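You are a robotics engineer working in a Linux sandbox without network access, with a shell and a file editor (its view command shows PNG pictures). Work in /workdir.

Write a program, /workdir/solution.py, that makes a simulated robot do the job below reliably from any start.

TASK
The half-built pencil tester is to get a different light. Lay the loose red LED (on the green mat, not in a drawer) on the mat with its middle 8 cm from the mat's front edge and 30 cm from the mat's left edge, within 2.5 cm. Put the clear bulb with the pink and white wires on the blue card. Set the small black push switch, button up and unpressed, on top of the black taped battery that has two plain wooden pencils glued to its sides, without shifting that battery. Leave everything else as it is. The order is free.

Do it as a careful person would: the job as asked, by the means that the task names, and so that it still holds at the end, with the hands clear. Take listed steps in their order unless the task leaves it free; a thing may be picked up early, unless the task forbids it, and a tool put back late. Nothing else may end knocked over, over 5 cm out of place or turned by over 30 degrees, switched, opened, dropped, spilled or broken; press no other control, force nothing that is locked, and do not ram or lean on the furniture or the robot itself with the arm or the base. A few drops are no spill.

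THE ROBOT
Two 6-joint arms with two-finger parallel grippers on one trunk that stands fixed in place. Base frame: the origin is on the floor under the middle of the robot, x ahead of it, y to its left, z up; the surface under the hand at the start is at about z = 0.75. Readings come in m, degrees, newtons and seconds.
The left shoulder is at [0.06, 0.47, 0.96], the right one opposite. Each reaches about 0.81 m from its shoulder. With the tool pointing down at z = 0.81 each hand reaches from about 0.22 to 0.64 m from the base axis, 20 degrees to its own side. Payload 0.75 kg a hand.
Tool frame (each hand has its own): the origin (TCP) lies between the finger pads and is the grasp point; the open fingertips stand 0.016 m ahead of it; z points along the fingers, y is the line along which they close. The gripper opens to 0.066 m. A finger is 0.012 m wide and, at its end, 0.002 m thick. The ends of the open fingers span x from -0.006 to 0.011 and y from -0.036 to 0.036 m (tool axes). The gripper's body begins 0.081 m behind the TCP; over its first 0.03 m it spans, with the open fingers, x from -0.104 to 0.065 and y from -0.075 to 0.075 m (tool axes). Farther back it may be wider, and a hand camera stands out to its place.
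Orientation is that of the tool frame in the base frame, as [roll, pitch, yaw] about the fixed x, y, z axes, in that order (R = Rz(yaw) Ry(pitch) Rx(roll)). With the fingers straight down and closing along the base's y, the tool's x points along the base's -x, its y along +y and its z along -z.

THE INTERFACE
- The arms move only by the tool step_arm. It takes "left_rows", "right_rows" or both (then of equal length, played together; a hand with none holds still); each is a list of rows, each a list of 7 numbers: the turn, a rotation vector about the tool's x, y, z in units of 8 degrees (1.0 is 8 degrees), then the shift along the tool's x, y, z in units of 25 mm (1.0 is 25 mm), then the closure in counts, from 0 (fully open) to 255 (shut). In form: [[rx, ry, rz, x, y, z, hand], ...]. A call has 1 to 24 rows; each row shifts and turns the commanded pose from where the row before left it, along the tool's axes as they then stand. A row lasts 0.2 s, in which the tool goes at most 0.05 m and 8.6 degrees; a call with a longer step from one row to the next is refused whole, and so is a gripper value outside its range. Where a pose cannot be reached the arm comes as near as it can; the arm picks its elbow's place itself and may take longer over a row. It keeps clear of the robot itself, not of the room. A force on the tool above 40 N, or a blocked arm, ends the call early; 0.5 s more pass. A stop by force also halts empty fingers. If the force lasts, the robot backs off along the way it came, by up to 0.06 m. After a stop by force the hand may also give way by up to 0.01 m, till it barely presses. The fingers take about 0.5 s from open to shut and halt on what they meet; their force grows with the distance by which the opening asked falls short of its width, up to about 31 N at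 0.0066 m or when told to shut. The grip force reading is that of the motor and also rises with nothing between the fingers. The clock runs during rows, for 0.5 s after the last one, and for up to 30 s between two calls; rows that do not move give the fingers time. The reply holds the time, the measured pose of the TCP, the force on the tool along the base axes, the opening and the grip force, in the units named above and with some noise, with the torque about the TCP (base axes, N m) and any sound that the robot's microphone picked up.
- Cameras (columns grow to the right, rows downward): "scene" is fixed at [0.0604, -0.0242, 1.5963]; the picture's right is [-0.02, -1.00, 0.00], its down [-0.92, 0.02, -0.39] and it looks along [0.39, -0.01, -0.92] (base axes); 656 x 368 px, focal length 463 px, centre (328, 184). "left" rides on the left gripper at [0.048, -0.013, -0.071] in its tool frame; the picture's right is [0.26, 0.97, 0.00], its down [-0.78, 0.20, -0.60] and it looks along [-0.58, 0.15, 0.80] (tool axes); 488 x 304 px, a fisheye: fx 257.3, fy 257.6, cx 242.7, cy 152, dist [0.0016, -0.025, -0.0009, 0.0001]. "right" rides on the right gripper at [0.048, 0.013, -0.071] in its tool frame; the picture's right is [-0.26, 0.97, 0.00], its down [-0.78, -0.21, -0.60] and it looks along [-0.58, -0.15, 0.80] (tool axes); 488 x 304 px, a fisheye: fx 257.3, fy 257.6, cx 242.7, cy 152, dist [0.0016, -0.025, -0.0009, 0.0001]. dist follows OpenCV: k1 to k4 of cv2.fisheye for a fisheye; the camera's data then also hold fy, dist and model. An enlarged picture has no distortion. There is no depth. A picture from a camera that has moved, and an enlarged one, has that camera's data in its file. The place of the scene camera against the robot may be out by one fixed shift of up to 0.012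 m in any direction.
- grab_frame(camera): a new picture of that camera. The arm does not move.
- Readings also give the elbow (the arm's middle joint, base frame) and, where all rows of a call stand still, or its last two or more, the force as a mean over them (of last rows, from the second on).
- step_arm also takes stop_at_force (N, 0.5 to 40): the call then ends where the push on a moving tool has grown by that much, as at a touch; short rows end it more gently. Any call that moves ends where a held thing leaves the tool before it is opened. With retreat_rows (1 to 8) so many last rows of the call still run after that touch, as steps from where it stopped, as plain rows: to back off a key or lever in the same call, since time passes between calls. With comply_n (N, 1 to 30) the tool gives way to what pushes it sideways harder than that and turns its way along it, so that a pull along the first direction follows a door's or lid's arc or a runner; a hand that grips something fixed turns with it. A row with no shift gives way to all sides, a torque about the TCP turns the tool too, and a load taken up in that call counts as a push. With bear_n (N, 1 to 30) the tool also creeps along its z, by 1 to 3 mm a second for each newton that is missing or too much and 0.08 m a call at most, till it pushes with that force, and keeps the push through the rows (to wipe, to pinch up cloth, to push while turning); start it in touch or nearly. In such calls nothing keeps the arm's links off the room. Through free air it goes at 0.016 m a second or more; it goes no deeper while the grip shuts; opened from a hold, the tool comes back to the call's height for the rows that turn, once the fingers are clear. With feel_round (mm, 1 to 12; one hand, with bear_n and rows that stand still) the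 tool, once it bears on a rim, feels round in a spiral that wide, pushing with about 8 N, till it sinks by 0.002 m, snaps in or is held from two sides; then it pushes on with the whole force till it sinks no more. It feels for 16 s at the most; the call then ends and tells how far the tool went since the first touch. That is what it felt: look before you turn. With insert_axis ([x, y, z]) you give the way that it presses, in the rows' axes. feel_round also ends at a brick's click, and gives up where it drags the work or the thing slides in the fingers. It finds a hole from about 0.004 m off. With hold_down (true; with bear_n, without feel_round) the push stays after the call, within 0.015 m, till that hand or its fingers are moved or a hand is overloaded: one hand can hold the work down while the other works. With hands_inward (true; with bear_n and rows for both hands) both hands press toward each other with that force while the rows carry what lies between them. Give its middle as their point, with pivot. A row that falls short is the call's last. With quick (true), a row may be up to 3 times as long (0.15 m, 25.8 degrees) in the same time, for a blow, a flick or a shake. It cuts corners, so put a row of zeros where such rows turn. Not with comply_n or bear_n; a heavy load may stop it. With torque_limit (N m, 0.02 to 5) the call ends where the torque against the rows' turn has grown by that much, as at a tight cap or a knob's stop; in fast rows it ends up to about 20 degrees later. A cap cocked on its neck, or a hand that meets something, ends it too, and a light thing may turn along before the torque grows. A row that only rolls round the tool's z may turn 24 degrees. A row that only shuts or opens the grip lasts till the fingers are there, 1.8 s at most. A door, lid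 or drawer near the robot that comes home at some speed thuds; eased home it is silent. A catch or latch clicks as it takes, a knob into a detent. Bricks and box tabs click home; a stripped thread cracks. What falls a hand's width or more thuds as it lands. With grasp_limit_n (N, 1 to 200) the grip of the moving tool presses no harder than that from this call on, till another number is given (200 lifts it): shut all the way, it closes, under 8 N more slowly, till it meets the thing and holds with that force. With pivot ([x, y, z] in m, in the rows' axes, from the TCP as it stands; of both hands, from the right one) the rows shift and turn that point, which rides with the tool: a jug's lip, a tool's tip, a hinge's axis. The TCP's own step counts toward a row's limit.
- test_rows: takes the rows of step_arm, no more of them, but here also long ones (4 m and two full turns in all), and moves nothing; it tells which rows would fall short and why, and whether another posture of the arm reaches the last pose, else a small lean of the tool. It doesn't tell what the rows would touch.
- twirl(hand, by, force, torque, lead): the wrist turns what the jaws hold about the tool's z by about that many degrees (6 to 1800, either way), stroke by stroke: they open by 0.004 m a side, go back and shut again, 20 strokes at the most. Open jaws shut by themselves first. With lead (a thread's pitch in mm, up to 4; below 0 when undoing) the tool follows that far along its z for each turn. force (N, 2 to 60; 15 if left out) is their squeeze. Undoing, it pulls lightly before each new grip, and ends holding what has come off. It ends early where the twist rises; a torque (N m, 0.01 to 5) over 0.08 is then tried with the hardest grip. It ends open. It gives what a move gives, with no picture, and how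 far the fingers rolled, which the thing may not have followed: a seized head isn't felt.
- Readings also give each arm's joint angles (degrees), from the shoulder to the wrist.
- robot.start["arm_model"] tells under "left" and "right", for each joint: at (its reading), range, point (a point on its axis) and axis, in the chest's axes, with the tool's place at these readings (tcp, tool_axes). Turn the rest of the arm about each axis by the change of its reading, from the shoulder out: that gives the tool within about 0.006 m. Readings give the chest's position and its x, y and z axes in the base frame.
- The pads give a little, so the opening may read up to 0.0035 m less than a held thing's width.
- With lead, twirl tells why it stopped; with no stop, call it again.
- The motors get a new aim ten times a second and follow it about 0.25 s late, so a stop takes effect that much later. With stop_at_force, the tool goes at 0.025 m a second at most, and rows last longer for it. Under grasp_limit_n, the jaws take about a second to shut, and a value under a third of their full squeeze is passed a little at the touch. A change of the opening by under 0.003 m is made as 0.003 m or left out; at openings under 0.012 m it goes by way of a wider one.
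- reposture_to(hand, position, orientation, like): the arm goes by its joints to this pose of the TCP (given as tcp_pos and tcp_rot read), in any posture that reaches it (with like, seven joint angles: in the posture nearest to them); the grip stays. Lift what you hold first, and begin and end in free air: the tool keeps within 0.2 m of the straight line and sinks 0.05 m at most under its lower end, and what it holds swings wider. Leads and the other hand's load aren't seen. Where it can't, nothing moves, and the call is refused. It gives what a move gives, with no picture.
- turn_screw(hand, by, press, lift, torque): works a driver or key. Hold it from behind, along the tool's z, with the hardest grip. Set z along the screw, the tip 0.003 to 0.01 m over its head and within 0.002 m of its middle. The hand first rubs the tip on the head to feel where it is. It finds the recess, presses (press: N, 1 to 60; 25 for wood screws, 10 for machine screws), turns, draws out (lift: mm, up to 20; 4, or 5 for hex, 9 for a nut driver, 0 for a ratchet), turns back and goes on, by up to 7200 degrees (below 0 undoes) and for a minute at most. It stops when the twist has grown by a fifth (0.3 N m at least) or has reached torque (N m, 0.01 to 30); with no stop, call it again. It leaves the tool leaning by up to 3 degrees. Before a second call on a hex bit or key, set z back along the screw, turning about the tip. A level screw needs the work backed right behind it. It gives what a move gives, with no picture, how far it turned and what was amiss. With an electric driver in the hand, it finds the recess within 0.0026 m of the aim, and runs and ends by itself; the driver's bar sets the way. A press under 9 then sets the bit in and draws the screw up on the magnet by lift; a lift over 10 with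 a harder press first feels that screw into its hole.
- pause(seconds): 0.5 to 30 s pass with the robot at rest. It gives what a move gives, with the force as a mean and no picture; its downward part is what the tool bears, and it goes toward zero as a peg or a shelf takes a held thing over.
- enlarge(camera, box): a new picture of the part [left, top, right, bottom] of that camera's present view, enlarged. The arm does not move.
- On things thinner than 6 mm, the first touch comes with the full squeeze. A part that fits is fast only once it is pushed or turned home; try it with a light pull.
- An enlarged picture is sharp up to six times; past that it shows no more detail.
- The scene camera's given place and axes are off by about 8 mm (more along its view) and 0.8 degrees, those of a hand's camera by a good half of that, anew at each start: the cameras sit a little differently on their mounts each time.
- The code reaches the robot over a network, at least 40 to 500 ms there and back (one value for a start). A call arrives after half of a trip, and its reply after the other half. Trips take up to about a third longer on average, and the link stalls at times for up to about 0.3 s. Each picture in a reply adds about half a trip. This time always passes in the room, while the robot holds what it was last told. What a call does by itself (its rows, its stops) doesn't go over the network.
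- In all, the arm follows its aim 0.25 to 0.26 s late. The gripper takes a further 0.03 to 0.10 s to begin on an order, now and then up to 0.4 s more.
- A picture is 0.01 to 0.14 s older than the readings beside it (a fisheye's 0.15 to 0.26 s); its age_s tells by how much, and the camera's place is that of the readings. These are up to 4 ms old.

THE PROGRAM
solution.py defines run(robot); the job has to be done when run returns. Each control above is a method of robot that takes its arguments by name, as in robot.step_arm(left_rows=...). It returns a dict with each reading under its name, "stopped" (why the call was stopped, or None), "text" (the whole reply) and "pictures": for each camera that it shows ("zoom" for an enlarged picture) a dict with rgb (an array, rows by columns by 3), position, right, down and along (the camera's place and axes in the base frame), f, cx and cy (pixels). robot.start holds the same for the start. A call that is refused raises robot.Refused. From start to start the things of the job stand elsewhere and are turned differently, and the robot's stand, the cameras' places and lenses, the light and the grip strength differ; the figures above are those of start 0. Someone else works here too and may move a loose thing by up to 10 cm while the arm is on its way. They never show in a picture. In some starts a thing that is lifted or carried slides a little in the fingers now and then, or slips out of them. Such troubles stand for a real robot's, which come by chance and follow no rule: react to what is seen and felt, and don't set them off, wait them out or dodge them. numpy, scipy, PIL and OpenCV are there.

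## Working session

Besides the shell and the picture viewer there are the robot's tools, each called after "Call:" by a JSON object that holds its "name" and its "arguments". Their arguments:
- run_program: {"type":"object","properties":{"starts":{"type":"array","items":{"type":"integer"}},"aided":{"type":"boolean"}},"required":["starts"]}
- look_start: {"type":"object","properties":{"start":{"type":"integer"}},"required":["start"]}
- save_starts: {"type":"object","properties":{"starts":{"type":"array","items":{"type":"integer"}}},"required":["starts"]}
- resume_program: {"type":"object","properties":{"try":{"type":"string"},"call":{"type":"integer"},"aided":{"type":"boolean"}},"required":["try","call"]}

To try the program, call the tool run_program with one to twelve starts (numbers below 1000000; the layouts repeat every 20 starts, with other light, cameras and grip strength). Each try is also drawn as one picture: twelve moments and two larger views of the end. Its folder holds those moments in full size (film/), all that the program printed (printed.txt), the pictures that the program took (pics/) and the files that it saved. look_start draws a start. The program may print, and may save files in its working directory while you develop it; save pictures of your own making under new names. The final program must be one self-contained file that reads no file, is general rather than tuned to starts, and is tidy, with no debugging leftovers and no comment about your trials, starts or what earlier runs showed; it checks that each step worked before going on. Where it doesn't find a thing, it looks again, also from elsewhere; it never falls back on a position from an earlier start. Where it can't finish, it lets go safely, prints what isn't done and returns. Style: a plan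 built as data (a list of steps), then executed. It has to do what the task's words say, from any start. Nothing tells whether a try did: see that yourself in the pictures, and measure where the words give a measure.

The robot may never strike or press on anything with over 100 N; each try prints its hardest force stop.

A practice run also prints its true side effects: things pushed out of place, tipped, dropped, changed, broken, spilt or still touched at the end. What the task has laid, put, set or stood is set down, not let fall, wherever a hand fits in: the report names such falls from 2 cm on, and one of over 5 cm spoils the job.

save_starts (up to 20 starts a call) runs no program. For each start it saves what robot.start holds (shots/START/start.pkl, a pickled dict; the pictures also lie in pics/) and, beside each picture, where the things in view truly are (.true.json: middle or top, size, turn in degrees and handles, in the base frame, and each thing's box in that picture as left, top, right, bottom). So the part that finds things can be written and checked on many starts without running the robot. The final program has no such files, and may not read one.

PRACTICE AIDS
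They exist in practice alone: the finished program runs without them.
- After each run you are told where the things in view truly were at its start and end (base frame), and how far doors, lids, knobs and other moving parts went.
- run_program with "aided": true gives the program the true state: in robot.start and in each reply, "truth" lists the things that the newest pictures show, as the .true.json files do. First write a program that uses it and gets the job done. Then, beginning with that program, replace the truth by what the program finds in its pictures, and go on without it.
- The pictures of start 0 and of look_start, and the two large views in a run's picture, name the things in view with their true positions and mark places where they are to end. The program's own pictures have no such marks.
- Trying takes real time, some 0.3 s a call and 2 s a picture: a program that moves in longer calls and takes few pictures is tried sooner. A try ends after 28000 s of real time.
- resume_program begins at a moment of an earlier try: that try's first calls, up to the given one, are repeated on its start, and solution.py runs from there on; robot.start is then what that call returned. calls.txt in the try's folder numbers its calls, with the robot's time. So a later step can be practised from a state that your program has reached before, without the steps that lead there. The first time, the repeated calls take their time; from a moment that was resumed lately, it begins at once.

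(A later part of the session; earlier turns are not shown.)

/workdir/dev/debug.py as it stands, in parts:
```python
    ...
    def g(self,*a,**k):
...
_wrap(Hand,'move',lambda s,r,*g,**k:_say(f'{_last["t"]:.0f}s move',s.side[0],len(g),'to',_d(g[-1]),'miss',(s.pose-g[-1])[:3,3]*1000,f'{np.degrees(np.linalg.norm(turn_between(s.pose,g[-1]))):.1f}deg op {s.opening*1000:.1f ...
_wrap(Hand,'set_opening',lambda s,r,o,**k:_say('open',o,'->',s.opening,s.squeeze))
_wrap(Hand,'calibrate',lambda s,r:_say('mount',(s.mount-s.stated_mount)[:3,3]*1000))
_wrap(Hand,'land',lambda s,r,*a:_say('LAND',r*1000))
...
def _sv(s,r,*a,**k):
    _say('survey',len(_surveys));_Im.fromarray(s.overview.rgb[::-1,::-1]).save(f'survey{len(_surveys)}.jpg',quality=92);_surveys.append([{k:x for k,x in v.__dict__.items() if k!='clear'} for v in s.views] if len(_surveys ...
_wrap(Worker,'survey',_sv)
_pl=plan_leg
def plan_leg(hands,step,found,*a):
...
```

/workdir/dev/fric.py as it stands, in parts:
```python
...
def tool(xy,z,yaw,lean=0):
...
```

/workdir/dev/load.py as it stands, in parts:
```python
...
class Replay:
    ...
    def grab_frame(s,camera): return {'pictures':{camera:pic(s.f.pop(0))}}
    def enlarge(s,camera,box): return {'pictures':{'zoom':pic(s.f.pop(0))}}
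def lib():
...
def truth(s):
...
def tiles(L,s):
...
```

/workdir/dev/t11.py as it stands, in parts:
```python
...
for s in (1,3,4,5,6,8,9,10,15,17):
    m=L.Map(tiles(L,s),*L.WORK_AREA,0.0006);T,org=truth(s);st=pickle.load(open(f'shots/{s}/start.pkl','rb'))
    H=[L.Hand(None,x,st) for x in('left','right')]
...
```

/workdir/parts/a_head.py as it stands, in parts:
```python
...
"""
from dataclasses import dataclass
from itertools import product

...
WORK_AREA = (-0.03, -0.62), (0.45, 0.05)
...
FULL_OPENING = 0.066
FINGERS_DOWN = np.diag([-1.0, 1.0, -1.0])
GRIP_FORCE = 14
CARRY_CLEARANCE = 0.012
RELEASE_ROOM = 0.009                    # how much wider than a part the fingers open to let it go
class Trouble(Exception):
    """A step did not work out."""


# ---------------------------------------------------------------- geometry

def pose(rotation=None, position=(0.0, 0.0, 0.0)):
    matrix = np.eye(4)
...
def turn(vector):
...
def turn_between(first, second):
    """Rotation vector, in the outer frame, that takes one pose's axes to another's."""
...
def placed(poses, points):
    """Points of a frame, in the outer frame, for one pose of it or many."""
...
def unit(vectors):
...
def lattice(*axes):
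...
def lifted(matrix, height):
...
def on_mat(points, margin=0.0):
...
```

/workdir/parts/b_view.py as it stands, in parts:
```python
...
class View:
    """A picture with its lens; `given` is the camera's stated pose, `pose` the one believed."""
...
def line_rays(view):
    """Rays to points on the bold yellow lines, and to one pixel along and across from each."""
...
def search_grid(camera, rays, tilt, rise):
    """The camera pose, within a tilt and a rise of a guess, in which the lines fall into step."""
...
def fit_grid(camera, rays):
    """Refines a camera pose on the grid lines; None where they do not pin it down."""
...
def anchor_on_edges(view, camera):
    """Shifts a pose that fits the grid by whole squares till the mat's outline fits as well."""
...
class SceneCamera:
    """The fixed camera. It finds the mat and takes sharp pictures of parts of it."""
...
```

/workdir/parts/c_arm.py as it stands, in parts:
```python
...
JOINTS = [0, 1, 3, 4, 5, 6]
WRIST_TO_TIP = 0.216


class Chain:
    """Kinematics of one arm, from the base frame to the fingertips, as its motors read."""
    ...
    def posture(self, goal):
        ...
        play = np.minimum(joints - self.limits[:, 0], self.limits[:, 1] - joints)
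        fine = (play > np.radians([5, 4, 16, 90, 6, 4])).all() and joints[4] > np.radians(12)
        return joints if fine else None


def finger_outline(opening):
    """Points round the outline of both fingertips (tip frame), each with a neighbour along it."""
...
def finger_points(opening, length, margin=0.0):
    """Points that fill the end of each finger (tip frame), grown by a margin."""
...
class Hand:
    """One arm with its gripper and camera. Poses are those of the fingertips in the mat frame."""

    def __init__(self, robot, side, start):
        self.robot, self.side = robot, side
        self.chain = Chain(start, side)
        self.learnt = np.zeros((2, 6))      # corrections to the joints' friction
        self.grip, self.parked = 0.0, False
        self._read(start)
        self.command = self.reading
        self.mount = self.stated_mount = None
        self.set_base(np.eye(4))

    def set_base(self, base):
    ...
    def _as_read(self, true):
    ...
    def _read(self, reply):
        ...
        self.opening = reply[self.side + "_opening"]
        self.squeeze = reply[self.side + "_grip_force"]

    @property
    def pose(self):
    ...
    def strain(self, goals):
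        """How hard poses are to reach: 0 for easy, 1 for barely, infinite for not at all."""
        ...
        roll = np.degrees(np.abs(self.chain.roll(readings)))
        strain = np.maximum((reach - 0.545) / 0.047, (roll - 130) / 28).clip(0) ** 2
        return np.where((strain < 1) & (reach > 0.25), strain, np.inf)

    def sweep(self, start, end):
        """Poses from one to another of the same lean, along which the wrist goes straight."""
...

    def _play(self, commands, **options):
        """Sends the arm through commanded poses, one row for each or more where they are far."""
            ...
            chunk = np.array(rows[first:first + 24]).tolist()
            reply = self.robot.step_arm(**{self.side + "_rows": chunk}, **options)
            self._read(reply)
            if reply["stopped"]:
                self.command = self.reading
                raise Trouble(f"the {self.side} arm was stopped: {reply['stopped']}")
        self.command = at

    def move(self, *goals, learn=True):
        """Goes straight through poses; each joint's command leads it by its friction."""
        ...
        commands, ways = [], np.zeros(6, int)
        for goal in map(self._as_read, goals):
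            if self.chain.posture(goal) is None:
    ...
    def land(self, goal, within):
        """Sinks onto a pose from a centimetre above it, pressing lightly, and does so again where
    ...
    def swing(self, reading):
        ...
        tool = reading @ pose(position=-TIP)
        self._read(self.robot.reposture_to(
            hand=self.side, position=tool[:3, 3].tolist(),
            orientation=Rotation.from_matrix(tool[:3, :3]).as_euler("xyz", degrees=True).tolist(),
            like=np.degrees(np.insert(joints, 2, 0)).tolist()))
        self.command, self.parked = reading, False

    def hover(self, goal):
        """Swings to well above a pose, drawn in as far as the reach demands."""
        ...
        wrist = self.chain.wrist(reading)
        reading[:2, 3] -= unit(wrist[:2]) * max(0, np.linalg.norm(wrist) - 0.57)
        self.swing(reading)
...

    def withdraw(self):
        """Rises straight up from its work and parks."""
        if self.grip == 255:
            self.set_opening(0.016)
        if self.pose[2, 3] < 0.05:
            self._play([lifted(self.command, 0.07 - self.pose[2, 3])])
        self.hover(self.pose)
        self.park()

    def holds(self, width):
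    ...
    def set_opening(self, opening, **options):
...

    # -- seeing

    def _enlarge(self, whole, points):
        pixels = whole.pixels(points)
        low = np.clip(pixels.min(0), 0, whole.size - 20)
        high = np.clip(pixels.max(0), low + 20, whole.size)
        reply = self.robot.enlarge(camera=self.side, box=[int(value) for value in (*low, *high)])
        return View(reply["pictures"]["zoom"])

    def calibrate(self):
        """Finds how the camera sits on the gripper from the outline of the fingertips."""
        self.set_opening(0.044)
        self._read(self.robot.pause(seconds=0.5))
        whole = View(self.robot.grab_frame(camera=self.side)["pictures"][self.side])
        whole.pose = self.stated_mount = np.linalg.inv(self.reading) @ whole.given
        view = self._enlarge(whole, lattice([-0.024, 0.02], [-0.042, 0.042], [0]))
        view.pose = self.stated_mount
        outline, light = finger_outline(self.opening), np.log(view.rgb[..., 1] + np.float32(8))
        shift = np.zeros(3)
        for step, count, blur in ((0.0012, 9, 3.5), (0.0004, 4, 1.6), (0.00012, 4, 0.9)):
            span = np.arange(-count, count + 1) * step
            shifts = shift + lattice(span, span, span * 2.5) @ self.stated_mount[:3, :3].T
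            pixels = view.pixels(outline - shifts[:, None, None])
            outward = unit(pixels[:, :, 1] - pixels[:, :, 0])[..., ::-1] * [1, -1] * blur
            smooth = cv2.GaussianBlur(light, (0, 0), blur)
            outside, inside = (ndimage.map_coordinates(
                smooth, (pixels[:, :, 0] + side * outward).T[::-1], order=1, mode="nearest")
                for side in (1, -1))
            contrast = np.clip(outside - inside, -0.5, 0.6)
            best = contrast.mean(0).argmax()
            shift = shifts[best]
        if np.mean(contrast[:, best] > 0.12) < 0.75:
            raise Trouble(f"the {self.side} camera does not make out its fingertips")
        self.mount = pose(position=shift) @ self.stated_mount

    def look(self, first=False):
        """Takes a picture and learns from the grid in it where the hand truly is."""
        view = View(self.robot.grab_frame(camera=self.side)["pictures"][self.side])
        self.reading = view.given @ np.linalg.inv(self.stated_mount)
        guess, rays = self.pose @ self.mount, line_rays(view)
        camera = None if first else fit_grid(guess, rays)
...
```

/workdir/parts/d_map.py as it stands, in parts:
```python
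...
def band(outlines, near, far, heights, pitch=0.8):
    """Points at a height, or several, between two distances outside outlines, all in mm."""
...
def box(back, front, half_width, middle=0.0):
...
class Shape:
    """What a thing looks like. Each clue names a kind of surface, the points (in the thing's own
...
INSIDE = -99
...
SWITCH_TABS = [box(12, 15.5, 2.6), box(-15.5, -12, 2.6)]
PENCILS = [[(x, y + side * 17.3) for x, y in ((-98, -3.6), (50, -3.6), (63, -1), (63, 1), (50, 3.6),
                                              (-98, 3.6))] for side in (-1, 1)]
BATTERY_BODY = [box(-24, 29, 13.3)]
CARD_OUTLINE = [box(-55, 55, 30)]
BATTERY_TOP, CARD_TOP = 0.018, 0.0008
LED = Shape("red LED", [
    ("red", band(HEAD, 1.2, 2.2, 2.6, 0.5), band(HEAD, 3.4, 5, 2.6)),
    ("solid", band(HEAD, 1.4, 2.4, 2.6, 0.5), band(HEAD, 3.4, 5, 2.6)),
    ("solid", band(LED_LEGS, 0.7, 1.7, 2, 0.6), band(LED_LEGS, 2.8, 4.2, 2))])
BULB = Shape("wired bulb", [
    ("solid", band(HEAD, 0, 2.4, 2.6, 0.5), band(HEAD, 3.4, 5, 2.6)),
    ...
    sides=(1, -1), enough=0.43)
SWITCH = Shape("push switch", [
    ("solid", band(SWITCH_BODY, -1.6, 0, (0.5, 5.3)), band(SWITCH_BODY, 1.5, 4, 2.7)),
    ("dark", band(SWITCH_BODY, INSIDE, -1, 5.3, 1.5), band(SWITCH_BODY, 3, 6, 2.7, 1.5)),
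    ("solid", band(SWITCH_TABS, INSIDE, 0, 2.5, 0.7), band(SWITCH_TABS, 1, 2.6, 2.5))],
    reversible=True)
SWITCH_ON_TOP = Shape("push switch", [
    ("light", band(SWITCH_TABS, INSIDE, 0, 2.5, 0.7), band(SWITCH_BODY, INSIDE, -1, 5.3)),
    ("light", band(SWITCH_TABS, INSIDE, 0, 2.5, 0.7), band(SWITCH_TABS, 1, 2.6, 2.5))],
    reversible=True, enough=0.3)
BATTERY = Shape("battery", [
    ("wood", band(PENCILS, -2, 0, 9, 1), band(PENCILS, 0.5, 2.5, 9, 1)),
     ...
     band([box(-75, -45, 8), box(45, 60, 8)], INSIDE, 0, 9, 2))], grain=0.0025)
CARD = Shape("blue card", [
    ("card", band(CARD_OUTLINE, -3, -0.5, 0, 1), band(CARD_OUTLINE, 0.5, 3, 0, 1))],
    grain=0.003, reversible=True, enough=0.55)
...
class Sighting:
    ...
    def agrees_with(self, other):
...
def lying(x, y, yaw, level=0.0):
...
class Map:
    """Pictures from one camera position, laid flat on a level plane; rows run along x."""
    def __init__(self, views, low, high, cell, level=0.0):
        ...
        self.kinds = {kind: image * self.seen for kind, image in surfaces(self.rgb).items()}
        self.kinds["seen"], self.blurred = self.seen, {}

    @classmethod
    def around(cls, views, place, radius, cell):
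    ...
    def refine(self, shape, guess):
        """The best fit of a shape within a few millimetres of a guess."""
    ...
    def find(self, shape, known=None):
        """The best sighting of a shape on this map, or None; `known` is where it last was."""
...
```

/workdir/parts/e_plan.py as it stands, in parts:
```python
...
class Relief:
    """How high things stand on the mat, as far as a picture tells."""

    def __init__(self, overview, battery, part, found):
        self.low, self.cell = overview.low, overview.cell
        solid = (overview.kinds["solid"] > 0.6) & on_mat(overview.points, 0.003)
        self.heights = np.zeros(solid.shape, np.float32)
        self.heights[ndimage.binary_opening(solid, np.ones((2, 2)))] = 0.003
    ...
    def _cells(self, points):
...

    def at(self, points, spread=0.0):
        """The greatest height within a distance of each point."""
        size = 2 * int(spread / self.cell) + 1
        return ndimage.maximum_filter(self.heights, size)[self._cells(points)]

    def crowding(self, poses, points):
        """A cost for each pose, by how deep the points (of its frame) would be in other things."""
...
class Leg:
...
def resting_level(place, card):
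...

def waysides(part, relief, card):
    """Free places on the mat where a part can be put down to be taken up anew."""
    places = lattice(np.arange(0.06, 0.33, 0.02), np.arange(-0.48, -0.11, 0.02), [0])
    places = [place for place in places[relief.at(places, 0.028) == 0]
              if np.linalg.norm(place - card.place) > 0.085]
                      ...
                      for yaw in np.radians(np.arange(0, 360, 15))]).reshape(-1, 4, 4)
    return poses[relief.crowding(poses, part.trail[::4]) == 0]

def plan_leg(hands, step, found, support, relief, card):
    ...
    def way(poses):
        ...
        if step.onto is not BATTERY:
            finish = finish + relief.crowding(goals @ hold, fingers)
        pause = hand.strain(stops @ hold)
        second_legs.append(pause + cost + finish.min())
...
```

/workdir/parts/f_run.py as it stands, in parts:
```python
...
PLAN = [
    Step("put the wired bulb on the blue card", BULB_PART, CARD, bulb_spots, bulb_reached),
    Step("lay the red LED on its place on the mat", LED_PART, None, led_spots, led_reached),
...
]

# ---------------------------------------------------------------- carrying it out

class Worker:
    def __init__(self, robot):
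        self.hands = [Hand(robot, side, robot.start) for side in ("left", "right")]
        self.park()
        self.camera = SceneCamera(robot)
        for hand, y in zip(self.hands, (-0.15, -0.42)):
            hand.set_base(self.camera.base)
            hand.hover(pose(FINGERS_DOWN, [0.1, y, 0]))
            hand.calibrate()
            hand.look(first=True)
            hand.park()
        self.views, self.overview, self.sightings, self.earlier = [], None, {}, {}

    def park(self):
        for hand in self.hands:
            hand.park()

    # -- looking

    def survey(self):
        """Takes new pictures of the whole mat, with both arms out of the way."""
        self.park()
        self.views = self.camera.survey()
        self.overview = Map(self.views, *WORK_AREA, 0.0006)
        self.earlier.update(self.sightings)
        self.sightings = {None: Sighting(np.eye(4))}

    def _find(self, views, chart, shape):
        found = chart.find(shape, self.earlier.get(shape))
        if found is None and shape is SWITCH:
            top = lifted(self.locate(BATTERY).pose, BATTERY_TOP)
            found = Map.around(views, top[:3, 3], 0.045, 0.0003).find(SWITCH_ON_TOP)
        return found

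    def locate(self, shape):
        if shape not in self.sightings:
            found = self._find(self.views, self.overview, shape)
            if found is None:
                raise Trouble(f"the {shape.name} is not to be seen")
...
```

View /workdir/v/a.png

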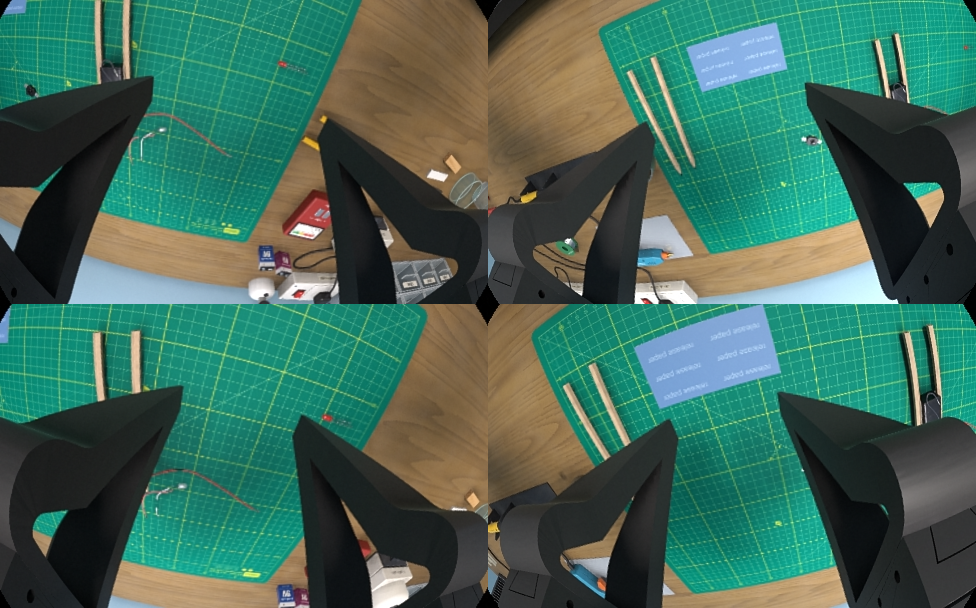

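```bash
cd /workdir; cp -r parts parts_007; python3 - <<'E'
import re
def sub(f,a,b,n=1):
    s=open(f).read(); assert s.count(a)>=1,(f,a); open(f,'w').write(s.replace(a,b) if n==0 else s.replace(a,b,n))
A,B,C,D,E_,F=['parts/'+x for x in('a_head.py','b_view.py','c_arm.py','d_map.py','e_plan.py','f_run.py')]
sub(A,'from dataclasses import dataclass\n','from contextlib import suppress\nfrom dataclasses import dataclass\n')
sub(A,'''    """A step did not work out."""
''','''    """A step did not work out."""


class Stopped(Trouble):
    """An arm broke off a move."""
''')
sub(C,'WRIST_TO_TIP = 0.216\n','WRIST_TO_TIP = 0.216\nEASY_REACH = 0.565                      # from shoulder to wrist\n')
sub(C,'np.radians([5, 4, 16, 90, 6, 4])','np.radians([5, 1.5, 16, 90, 6, 4])')
sub(C,'''    def __init__(self, robot, side, start):
        self.robot, self.side = robot, side
        self.chain = Chain(start, side)
        self.learnt = np.zeros((2, 6))      # corrections to the joints' friction
        self.grip, self.parked = 0.0, False
        self._read(start)
        self.command = self.reading
        self.mount = self.stated_mount = None
        self.set_base(np.eye(4))
''','''    def __init__(self, robot, side):
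        self.robot, self.side = robot, side
        self.chain = Chain(robot.start, side)
        self.learnt = np.zeros((2, 6))      # corrections to the joints' friction
        self.grip, self.parked = 0.0, False
        self._read(robot.start)
        self.command = self.reading
        self.mount = np.linalg.inv(self.reading) @ View(robot.start["pictures"][side]).given
        self.set_base(np.eye(4))
''')
sub(C,'''        self.squeeze = reply[self.side + "_grip_force"]
''','')
sub(C,'''        strain = np.maximum((reach - 0.545) / 0.047, (roll - 130) / 28).clip(0) ** 2
        return np.where((strain < 1) & (reach > 0.25), strain, np.inf)
''','''        strain = np.maximum((reach - 0.545) / 0.058, (roll - 130) / 28).clip(0)
        return np.where((strain < 1) & (reach > 0.25), 2 * strain ** 2 + 4 * strain ** 6, np.inf)

    def _eased(self, goal):
        """A pose as the motors read it, leant a little if that draws in an outstretched arm."""
        reading = self._as_read(goal)
        wrist = self.chain.wrist(reading)
        angle = np.clip((np.linalg.norm(wrist) - EASY_REACH) / WRIST_TO_TIP, 0, np.radians(6))
        lean = turn(angle * unit(np.cross(reading[:3, 2], wrist)))
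        return pose(lean @ reading[:3, :3], reading[:3, 3])
''')
sub(C,'for goal in map(self._as_read, goals):','for goal in map(self._eased, goals):')
sub(C,'''    def _play(self, commands, **options):''','''    def _order(self, control, **arguments):
        try:
            reply = control(**arguments)
        except self.robot.Refused as refusal:
            raise Trouble(f"the {self.side} arm refused a move: {refusal}") from None
        self._read(reply)
        if reply["stopped"]:
            self.command = self.reading
            raise Stopped(f"the {self.side} arm was stopped: {reply['stopped']}")

    def _play(self, commands, **options):''')
sub(C,'''            reply = self.robot.step_arm(**{self.side + "_rows": chunk}, **options)
            self._read(reply)
            if reply["stopped"]:
                self.command = self.reading
                raise Trouble(f"the {self.side} arm was stopped: {reply['stopped']}")
''','''            self._order(self.robot.step_arm, **{self.side + "_rows": chunk}, **options)
''')
sub(C,'''        self._read(self.robot.reposture_to(
            hand=self.side, position=tool[:3, 3].tolist(),
            orientation=Rotation.from_matrix(tool[:3, :3]).as_euler("xyz", degrees=True).tolist(),
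            like=np.degrees(np.insert(joints, 2, 0)).tolist()))
        self.command, self.parked = reading, False
''','''        angles = Rotation.from_matrix(tool[:3, :3]).as_euler("xyz", degrees=True)
        self.parked = False
        self._order(self.robot.reposture_to, hand=self.side, position=tool[:3, 3].tolist(),
                    orientation=angles.tolist(), like=np.degrees(np.insert(joints, 2, 0)).tolist())
        self.command = reading
''')
sub(C,'np.linalg.norm(wrist) - 0.57)','np.linalg.norm(wrist) - EASY_REACH)')
sub(C,'''    def withdraw(self):
        """Rises straight up from its work and parks."""
        if self.grip == 255:
            self.set_opening(0.016)
        if self.pose[2, 3] < 0.05:
            self._play([lifted(self.command, 0.07 - self.pose[2, 3])])
        self.hover(self.pose)
        self.park()
''','''    def go_to_height(self, height):
        """Rises or sinks where it is, by the readings alone."""
        for _ in range(3):
            if abs(height - self.pose[2, 3]) > 0.003:
                self._play([lifted(self.command, height - self.pose[2, 3])] * 2)

    def withdraw(self, floor):
        """Lowers onto the floor what it may still hold, lets go, rises and parks."""
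        if self.grip == 255:
            if self.opening > 0.001:
                self.go_to_height(min(floor, self.pose[2, 3]))
            self.set_opening(self.opening + RELEASE_ROOM)
        if self.pose[2, 3] < 0.06:
            self._play([lifted(self.command, 0.09 - self.pose[2, 3])])
        self.hover(self.pose)
        self.park()
''')
s=open(C).read()
i=s.index('    # -- seeing')
s=s[:i]+'''    # -- seeing

    def _grab(self):
        return View(self.robot.grab_frame(camera=self.side)["pictures"][self.side])

    def _enlarge(self, whole, points):
        pixels = whole.pixels(points)
        low = np.clip(pixels.min(0), 0, whole.size - 20)
        high = np.clip(pixels.max(0), low + 20, whole.size)
        reply = self.robot.enlarge(camera=self.side, box=[int(value) for value in (*low, *high)])
        view = View(reply["pictures"]["zoom"])
        view.pose = whole.pose @ np.linalg.inv(whole.given) @ view.given
        return view

    def calibrate(self):
        """Finds how the camera sits on the gripper from the outline of the fingertips."""
        self.set_opening(0.044)
        whole = self._grab()
        whole.pose = self.mount
        view = self._enlarge(whole, lattice([-0.024, 0.02], [-0.042, 0.042], [0]))
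        outline, light = finger_outline(self.opening), np.log(view.rgb[..., 1] + np.float32(8))
        shift = np.zeros(3)
        for step, count, blur in ((0.0012, 9, 3.5), (0.0004, 4, 1.6), (0.00012, 4, 0.9)):
            span = np.arange(-count, count + 1) * step
            shifts = shift + lattice(span, span, span * 2.5) @ self.mount[:3, :3].T
            pixels = view.pixels(outline - shifts[:, None, None])
            outward = unit(pixels[:, :, 1] - pixels[:, :, 0])[..., ::-1] * [1, -1] * blur
            smooth = cv2.GaussianBlur(light, (0, 0), blur)
            outside, inside = (ndimage.map_coordinates(
                smooth, (pixels[:, :, 0] + side * outward).T[::-1], order=1, mode="nearest")
                for side in (1, -1))
            contrast = np.clip(outside - inside, -0.5, 0.6)
            best = contrast.mean(0).argmax()
            shift = shifts[best]
        if np.mean(contrast[:, best] > 0.12) < 0.75:
            raise Trouble(f"the {self.side} camera does not make out its fingertips")
        self.mount = pose(position=shift) @ self.mount

    def look(self, first=False):
        """Takes a picture and learns from the grid in it where the hand truly is."""
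        view = self._grab()
        guess, rays = self.pose @ self.mount, line_rays(view)
        camera = None if first else fit_grid(guess, rays)
        if camera is None and rays.shape[1]:
            camera = fit_grid(search_grid(guess, rays, np.radians(9), 0.02), rays)
        if camera is None:
            raise Trouble(f"the {self.side} camera does not make out the mat's grid")
        view.pose = anchor_on_edges(view, camera) if first else camera
        true = view.pose @ np.linalg.inv(self.mount)
        self.tilt = true[:3, :3] @ self.reading[:3, :3].T
        self.shift = true[:3, 3] - self.level @ self.reading[:3, 3]
        return self._hide_fingers(view)

    def close_up(self, whole, place, radius):
        """An enlarged picture of what lies round a place that `whole` has just shown."""
        corners = place + lattice([-radius, radius], [-radius, radius], [0])
        return self._hide_fingers(self._enlarge(whole, corners))

    def _hide_fingers(self, view):
        for finger in finger_points(self.opening + 0.0015, 0.06, 0.0005):
            finger[:, 1] -= np.sign(finger[:, 1]) * 0.08 * finger[:, 2]
            pixels = view.pixels(placed(self.pose, finger)).clip(-9000, 9000).astype(np.int32)
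            cv2.fillConvexPoly(view.clear, cv2.convexHull(pixels), 0)
        return view


'''
open(C,'w').write(s)

s=open(D).read()
i,j=s.index('BATTERY = Shape('),s.index('CARD = Shape(')
s=s[:i]+'''BATTERY_NEARBY = Shape("battery", [
    ("wood", band(PENCILS, -1.6, 0, 9, 1.5), band(PENCILS, 1, 3.5, 9, 1.5)),
    ("grey", band(BATTERY_BODY, INSIDE, -2, 16, 2),
     band([box(-70, -40, 8), box(40, 60, 8)], INSIDE, 0, 9, 2))], enough=0.35)
BATTERY = Shape("battery", [
    *BATTERY_NEARBY.clues,
    ("wood", band([box(-98, -93, 3, y) for y in PENCIL_AXES], INSIDE, 0, 9),
     band([box(-104, -99, 3, y) for y in PENCIL_AXES], INSIDE, 0, 9))], grain=0.0025)
'''+s[j:]
i,j=s.index('PENCILS = ['),s.index('BATTERY_BODY = ')
s=s[:i]+'''PENCIL = [(-98, -3.6), (50, -3.6), (63, -1), (63, 1), (50, 3.6), (-98, 3.6)]
PENCIL_AXES = (-17.3, 17.3)
PENCILS = [[(x, y + axis) for x, y in PENCIL] for axis in PENCIL_AXES]
'''+s[j:]
open(D,'w').write(s)
sub(D,'''        self.kinds["seen"], self.blurred = self.seen, {}
''','''        self.kinds["solid"] -= self.kinds["wood"] * ~on_mat(self.points, 0.001)
        self.kinds["seen"], self.blurred = self.seen, {}
''')

sub(E_,'''    def __init__(self, overview, battery, part, found):
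        self.low, self.cell = overview.low, overview.cell
        solid = (overview.kinds["solid"] > 0.6) & on_mat(overview.points, 0.003)
''','''    def __init__(self, charts, battery, part, found):
        self.low, self.cell = charts[0].low, charts[0].cell
        solid = False
        for chart in reversed(charts):
            solid = np.where(chart.seen, chart.kinds["solid"] > 0.6, solid)
''')
sub(E_,'as far as a picture tells','as far as the pictures tell')
sub(E_,'''            finish = finish + relief.crowding(goals @ hold, fingers)
''','''            finish += relief.crowding(goals @ hold, fingers)
            finish += 0.03 * relief.crowding(goals, part.trail[::4] * [1, found.side, 1])
''')
s=open(E_).read().rstrip('\n')+'''


def plan_route(hand, part, side, hold, goal, relief):
    """Poses that take a held part to just above its goal: low, and round what is tall."""
    straight = hand.sweep(hand.pose, goal @ hold)
    bow = np.sin(np.linspace(0, np.pi, len(straight)))[:, None] * np.cross(
        straight[-1, :3, 3] - straight[0, :3, 3], [0, 0, 1])
    tall, wide = relief.widened(0.008), relief.widened(0.022)
    options = []
    for bend in np.linspace(-0.4, 0.4, 9):
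        path = straight.copy()
        path[:, :3, 3] += bend * bow
        parts = path @ np.linalg.inv(hold)
        under = np.maximum(tall(placed(parts, part.trail * [1, side, 1])).max(1),
                           wide(path[:, :3, 3]))
        heights = ndimage.maximum_filter1d(under.clip(0.003), 3) + CARRY_CLEARANCE
        path[:, 2, 3] += heights - parts[:, 2, 3]
        cost = (abs(bend) + 4 * np.mean(under > 0.01) + hand.strain(path).clip(0, 20).mean()
                + 10 * np.mean(~on_mat(path[:, :3, 3], 0.03)))
        options.append((cost, path))
    return min(options, key=lambda option: option[0])[1]


'''
open(E_,'w').write(s)
sub(E_,'''    def at(self, points, spread=0.0):
        """The greatest height within a distance of each point."""
        size = 2 * int(spread / self.cell) + 1
        return ndimage.maximum_filter(self.heights, size)[self._cells(points)]
''','''    def widened(self, spread):
        """A function that gives the greatest height within a distance of points."""
        heights = ndimage.maximum_filter(self.heights, 2 * int(spread / self.cell) + 1)
        return lambda points: heights[self._cells(points)]
''')
sub(E_,'relief.at(places, 0.028)','relief.widened(0.028)(places)')
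sub(E_,'def waysides(part, relief, card):','def waysides(part, side, relief, card):')
sub(E_,'relief.crowding(poses, part.trail[::4]) == 0','relief.crowding(poses, part.trail[::4] * [1, side, 1]) == 0')
sub(E_,'waysides(part, relief, card)\n','waysides(part, found.side, relief, card)\n')

s=open(F).read()
i=s.index('# ---------------------------------------------------------------- carrying it out')
s=s[:i]+'''# ---------------------------------------------------------------- carrying it out

MAP_CELL = 0.0006
LOOKOUTS = [(x, y, 0) for x in (0.32, 0.12) for y in (-0.37, -0.23, -0.51, -0.09)]
MOST_LEGS, MOST_FAILURES = 20, 5


def persist(action, attempts=3):
    """Does an action, and does it again where it runs into trouble."""
    for _ in range(attempts - 1):
        with suppress(Trouble):
            return action()
    return action()


class Worker:
    def __init__(self, robot):
        self.hands = [Hand(robot, side) for side in ("left", "right")]
        self.charts, self.views, self.sightings, self.earlier = [], [], {}, {}
        self.park()
        self.camera = persist(lambda: SceneCamera(robot))
        self.ready = [hand for hand, y in zip(self.hands, (-0.15, -0.42)) if self.prepare(hand, y)]

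    def park(self, but=None):
        for hand in self.hands:
            if hand is not but:
                with suppress(Trouble):
                    persist(hand.park)

    def prepare(self, hand, y):
        """Has a hand get its bearings over the mat; tells whether it did."""
        hand.set_base(self.camera.base)
        self.park(but=hand)
        for x, aside in ((0.1, 0), (0.14, 0.03), (0.06, -0.03)):
            with suppress(Trouble):
                hand.hover(pose(FINGERS_DOWN, [x, y + aside, 0]))
                hand.calibrate()
                hand.look(first=True)
                return True
        return False

    # -- looking

    def survey(self):
        """Takes new pictures of the whole mat, with both arms out of the way."""
        self.park()
        self.views = self.camera.survey()
        self.charts = [Map(self.views, *WORK_AREA, MAP_CELL)]
        self.earlier.update(self.sightings)
        self.sightings = {None: Sighting(np.eye(4))}

    def look_out(self, place):
        """Maps the mat round a place through the nearer hand's camera."""
        goal = pose(FINGERS_DOWN, place - [0.11, 0, 0])
        hand = min(self.ready, key=lambda hand: hand.strain(goal))
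        self.park(but=hand)
        hand.set_opening(FULL_OPENING)
        hand.hover(goal)
        whole = hand.look()
        views = [hand.close_up(whole, place + [ahead, 0, 0], 0.085) for ahead in (0.06, -0.06)]
        return Map(views, *WORK_AREA, MAP_CELL)

    def _all_charts(self):
        """The maps of this survey: the scene camera's, then one from each lookout in turn."""
        yield from self.charts
        for place in LOOKOUTS[len(self.charts) - 1:]:
            self.charts.append(self.look_out(np.array(place)))
            yield self.charts[-1]

    def locate(self, shape):
        if shape not in self.sightings:
            found = self._on_battery() if shape is SWITCH else None
            for chart in () if found else self._all_charts():
                found = chart.find(shape, self.earlier.get(shape))
                if found:
                    break
            if not found:
                raise Trouble(f"the {shape.name} is not to be seen")
            self.sightings[shape] = found
        return self.sightings[shape]

    def _on_battery(self):
        top = lifted(self.locate(BATTERY).pose, BATTERY_TOP)
        return Map.around(self.views, top[:3, 3], 0.045, 0.0003).find(SWITCH_ON_TOP)

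    def track(self, hand, shape, known):
        """Finds a thing anew through a hand's camera, near where it was; or gives None."""
        view = hand.look()
        if shape.span < 0.04:
            view = hand.close_up(view, known.carry(shape.middle), shape.span + 0.01)
        chart = Map.around([view], known.place, shape.radius + 0.015, shape.grain / 5)
        found = chart.find(shape, known) if shape.span < 0.04 else chart.refine(shape, known)
        if found and shape.reversible and found.pose[:3, 0] @ known.pose[:3, 0] < 0:
            found.pose = found.pose @ lying(0, 0, np.pi)
        return found

    def confirm(self, hand, shape, known):
        """Makes sure that a thing has stayed where it was, and gives its exact place."""
        found = self.track(hand, shape, known)
        if not found or found.score < shape.enough or not found.agrees_with(known):
            raise Trouble(f"the {shape.name} is no longer where it was")
        return found

    # -- handling

    def pick(self, part, found, leg):
        """Grasps a part; gives where it lay and the fingertips' pose in its frame."""
        hand, shape = leg.hand, part.shape if found.place[2] < 0.01 else SWITCH_ON_TOP
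        self.park(but=hand)
        hand.set_opening(leg.opening)
        hand.hover(found.pose @ leg.reach)
        hand.look()
        for height in (0.036, 0.022, 0.01):
            hand.move(lifted(found.pose @ leg.reach, height))
            found = self.confirm(hand, shape, found)
        miss = hand.land(found.pose @ leg.reach, 0.0022)
        if miss[2] > 0.002 or np.linalg.norm(miss[:2]) > 0.0035:
            raise Trouble(f"the fingers do not get down beside the {shape.name}")
        hand.set_opening(0, grasp_limit_n=GRIP_FORCE)
        self.check_hold(hand, part)
        offset = (hand.pose - found.pose @ leg.reach)[:3, 3] @ found.pose[:3, :3]
        return found, pose(position=offset * [1, 0, 1]) @ leg.hold

    def check_hold(self, hand, part):
        if not hand.holds(part.width):
            raise Trouble(f"the {part.shape.name} is not between the fingers")

    def carry(self, hand, part, side, hold, goal, relief):
        hand.move(lifted(hand.pose, CARRY_CLEARANCE))
        path = plan_route(hand, part, side, hold, goal, relief)
        for stretch in np.array_split(path, len(path) // 12 + 1):
            self.check_hold(hand, part)
            persist(hand.look)
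            hand.move(*stretch)

    def set_down(self, hand, part, hold, goal):
        hand.look()
        hand.move(lifted(goal @ hold, 0.008))
        self.check_hold(hand, part)
        hand.look()
        hand.land(goal @ hold, 0.0028 if goal[2, 3] > 0.01 else 0.005)
        hand.set_opening(part.width + RELEASE_ROOM)
        hand.move(lifted(hand.pose, 0.03))

    def transfer(self, part, found, leg, relief):
        """Picks a part up and sets it down; where that goes wrong, takes it back."""
        hand, support = leg.hand, self.locate(leg.onto)
        found, hold = self.pick(part, found, leg)
        try:
            self.carry(hand, part, found.side, hold, support.pose @ leg.spot, relief)
            if leg.onto is not None:
                self.confirm(hand, BATTERY_NEARBY if leg.onto is BATTERY else leg.onto, support)
            self.set_down(hand, part, hold, support.pose @ leg.spot)
        except Trouble as trouble:
            if hand.holds(part.width) and not isinstance(trouble, Stopped):
                self.carry(hand, part, found.side, hold, found.pose, relief)
                self.set_down(hand, part, hold, found.pose)
            raise

    def is_done(self, step):
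        try:
            found, support = self.locate(step.part.shape), self.locate(step.onto)
        except Trouble:
            return False
        return step.reached(Sighting(np.linalg.inv(support.pose) @ found.pose, found.side))

    def advance(self, step):
        """Moves a step's part to its place, or one leg nearer to it."""
        found, card = self.locate(step.part.shape), self.locate(CARD)
        if found.place[2] == 0:
            found.pose[2, 3] = resting_level(found.place, card)
        relief = Relief(self.charts, self.locate(BATTERY), step.part, found)
        leg = plan_leg(self.ready, step, found, self.locate(step.onto), relief, card)
        try:
            self.transfer(step.part, found, leg, relief)
        finally:
            floor = relief.widened(0.008)(leg.hand.pose[:3, 3]) + leg.hold[2, 3]
            persist(lambda: leg.hand.withdraw(floor))


def work_through(worker, plan):
    """Carries out a plan, checking all of it after each move; gives the steps left undone."""
    failures = dict.fromkeys(plan, 0)
    for legs_left in reversed(range(MOST_LEGS + 1)):
        worker.survey()
        pending = [step for step in plan if not worker.is_done(step)]
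        step = min(pending, key=failures.get, default=None)
        if step is None or failures[step] == MOST_FAILURES or not legs_left:
            return pending
        try:
            worker.advance(step)
        except Trouble as trouble:
            failures[step] += 1
            print(f"Trying to {step.words}: {trouble}.")


def run(robot):
    try:
        worker = Worker(robot)
        pending = work_through(worker, PLAN)
        worker.park()
    except Trouble as trouble:
        pending = PLAN
        print(f"Cannot begin: {trouble}.")
    for step in pending:
        print(f"Not done: {step.words}.")
'''
open(F,'w').write(s)
sub('dev/debug.py',',s.opening,s.squeeze)',',s.opening)')
sub('dev/debug.py',"(s.mount-s.stated_mount)[:3,3]*1000","s.mount[:3,3]*1000")
sub('dev/debug.py',"s.overview.rgb","s.charts[0].rgb")
sub('dev/debug.py',"_pl=plan_leg","""_sd=Worker.set_down
def _sd2(s,hand,part,hold,goal):
    if goal[2,3]>0.01: s.track(hand,SWITCH_ON_TOP,Sighting(hand.pose@np.linalg.inv(hold)))
    _sd(s,hand,part,hold,goal)
    s.track(hand,SWITCH_ON_TOP if goal[2,3]>0.01 else part.shape,Sighting(goal))
Worker.set_down=_sd2
_pl=plan_leg""")
E
cat > dev/mc.py <<'E'
import sys,pickle,time;sys.path.insert(0,'dev')
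from load import *
import types
L=lib();np.set_printoptions(precision=3,suppress=True)
rng=np.random.default_rng(0)
m=L.Map(tiles(L,17),*L.WORK_AREA,0.0006)
F={sh:m.find(sh) for sh in(L.BATTERY,L.CARD)};F[None]=L.Sighting(np.eye(4))
print(F[L.BATTERY])
P=m.points;m.kinds['solid'][(P[...,1]<-0.27)&(P[...,1]>-0.5)&(P[...,0]>0.15)]=0;m.kinds['solid'][(P[...,0]>0.29)]=0;m.kinds['solid'][(P[...,0]<0.15)&(P[...,1]>-0.15)&(P[...,1]<-0.01)]=0
for step in L.PLAN:
  name={'wired bulb':None,'red LED':'led','push switch':'push switch'}[step.part.shape.name]
  if name is None: continue
  res=[]
  for it in range(int(sys.argv[1])):
    s=it%20;T,org=truth(s);st=pickle.load(open(f'shots/{s}/start.pkl','rb'))
    H=[L.Hand(types.SimpleNamespace(start=st),x) for x in('left','right')]
    for h in H:h.set_base(L.pose(position=-org))
    a=rng.uniform(0,6.28);d=rng.uniform(0.04,0.1)*(it>=20);p=T[name][0][:2]+d*np.array([np.cos(a),np.sin(a)])
    if abs(p[1]+0.232)<0.05 and 0.08<p[0]<0.28: continue
    f=L.Sighting(L.lying(*p,np.radians(T[name][1]+(0 if name=='led' else 0))))
    r=L.Relief([m],F[L.BATTERY],step.part,f);out=f'{s} {name} d{d*100:.0f} base{(p+org[:2])} '
    ok=False
    for k in range(3):
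        try:g=L.plan_leg(H,step,f,F[step.onto],r,F[L.CARD])
        except L.Trouble as e: out+='FAIL';break
        lean=np.degrees(np.arcsin(g.hold[2,0]));sk=np.degrees(L.turn_between(g.hold,g.reach)[2]);D=F[g.onto].pose@g.spot
        rc=lambda P:np.linalg.norm(g.hand.chain.wrist(g.hand._as_read(P)))
        out+=f'{g.hand.side[0]} l{lean:.0f} sk{sk:.0f} r{rc(f.pose@g.reach):.3f},{rc(D@g.hold):.3f} '
        f=L.Sighting(D,f.side)
        if step.reached(L.Sighting(np.linalg.inv(F[step.onto].pose)@D)):ok=True;break
        out+='| '
    res.append(ok)
    if not ok or (it<20 and name!='led'):print(out)
  print(name,np.mean(res),len(res))
E
time python3 dev/mc.py 100
```

```text
Sighting(pose=array([[ 0.988, -0.157,  0.   ,  0.202],
       [ 0.157,  0.988,  0.   , -0.232],
       [ 0.   ,  0.   ,  1.   ,  0.   ],
       [ 0.   ,  0.   ,  0.   ,  1.   ]]), side=1, score=np.float32(0.8994996))
led 1.0 88
0 push switch d0 base[ 0.513 -0.117] r l-30 sk0 r0.564,0.561 
1 push switch d0 base[ 0.462 -0.056] l l-30 sk0 r0.558,0.514 
2 push switch d0 base[ 0.515 -0.122] r l-30 sk0 r0.475,0.561 
3 push switch d0 base[ 0.534 -0.058] r l-23 sk0 r0.559,0.517 | l l-16 sk0 r0.550,0.550 
4 push switch d0 base[ 0.464 -0.111] r l-16 sk0 r0.491,0.570 
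5 push switch d0 base[0.51  0.031] l l-23 sk24 r0.577,0.477 
6 push switch d0 base[ 0.512 -0.127] r l-30 sk0 r0.485,0.561 
7 push switch d0 base[ 0.511 -0.064] r l-16 sk0 r0.549,0.508 | l l-8 sk0 r0.550,0.566 
8 push switch d0 base[ 0.534 -0.108] r l-30 sk0 r0.513,0.561 
9 push switch d0 base[ 0.484 -0.058] r l-8 sk0 r0.565,0.525 | l l0 sk0 r0.545,0.549 
10 push switch d0 base[ 0.453 -0.059] l l-30 sk0 r0.559,0.514 
11 push switch d0 base[ 0.458 -0.03 ] l l-23 sk0 r0.568,0.480 
12 push switch d0 base[0.484 0.042] l l-16 sk0 r0.579,0.514 
13 push switch d0 base[ 0.502 -0.104] r l-30 sk0 r0.479,0.561 
14 push switch d0 base[ 0.46  -0.054] r l-8 sk0 r0.548,0.524 | l l0 sk0 r0.545,0.549 
15 push switch d0 base[ 0.461 -0.073] r l-8 sk0 r0.536,0.528 | l l0 sk0 r0.545,0.548 
16 push switch d0 base[ 0.517 -0.123] r l-30 sk0 r0.558,0.561 
17 push switch d0 base[ 0.456 -0.068] r l-8 sk0 r0.540,0.533 | l l0 sk0 r0.545,0.549 
18 push switch d0 base[ 0.534 -0.107] r l-30 sk0 r0.513,0.561 
19 push switch d0 base[ 0.484 -0.107] r l-16 sk0 r0.508,0.570 
push switch 1.0 99
real	0m52.113s
user	0m51.867s
sys	0m0.308s
```

```bash
cd /workdir; cat parts/*.py dev/debug.py > solution.py; python3 -c "import solution"; python3 -m pyflakes solution.py 2>/dev/null | head
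```

```text
(no output)
```

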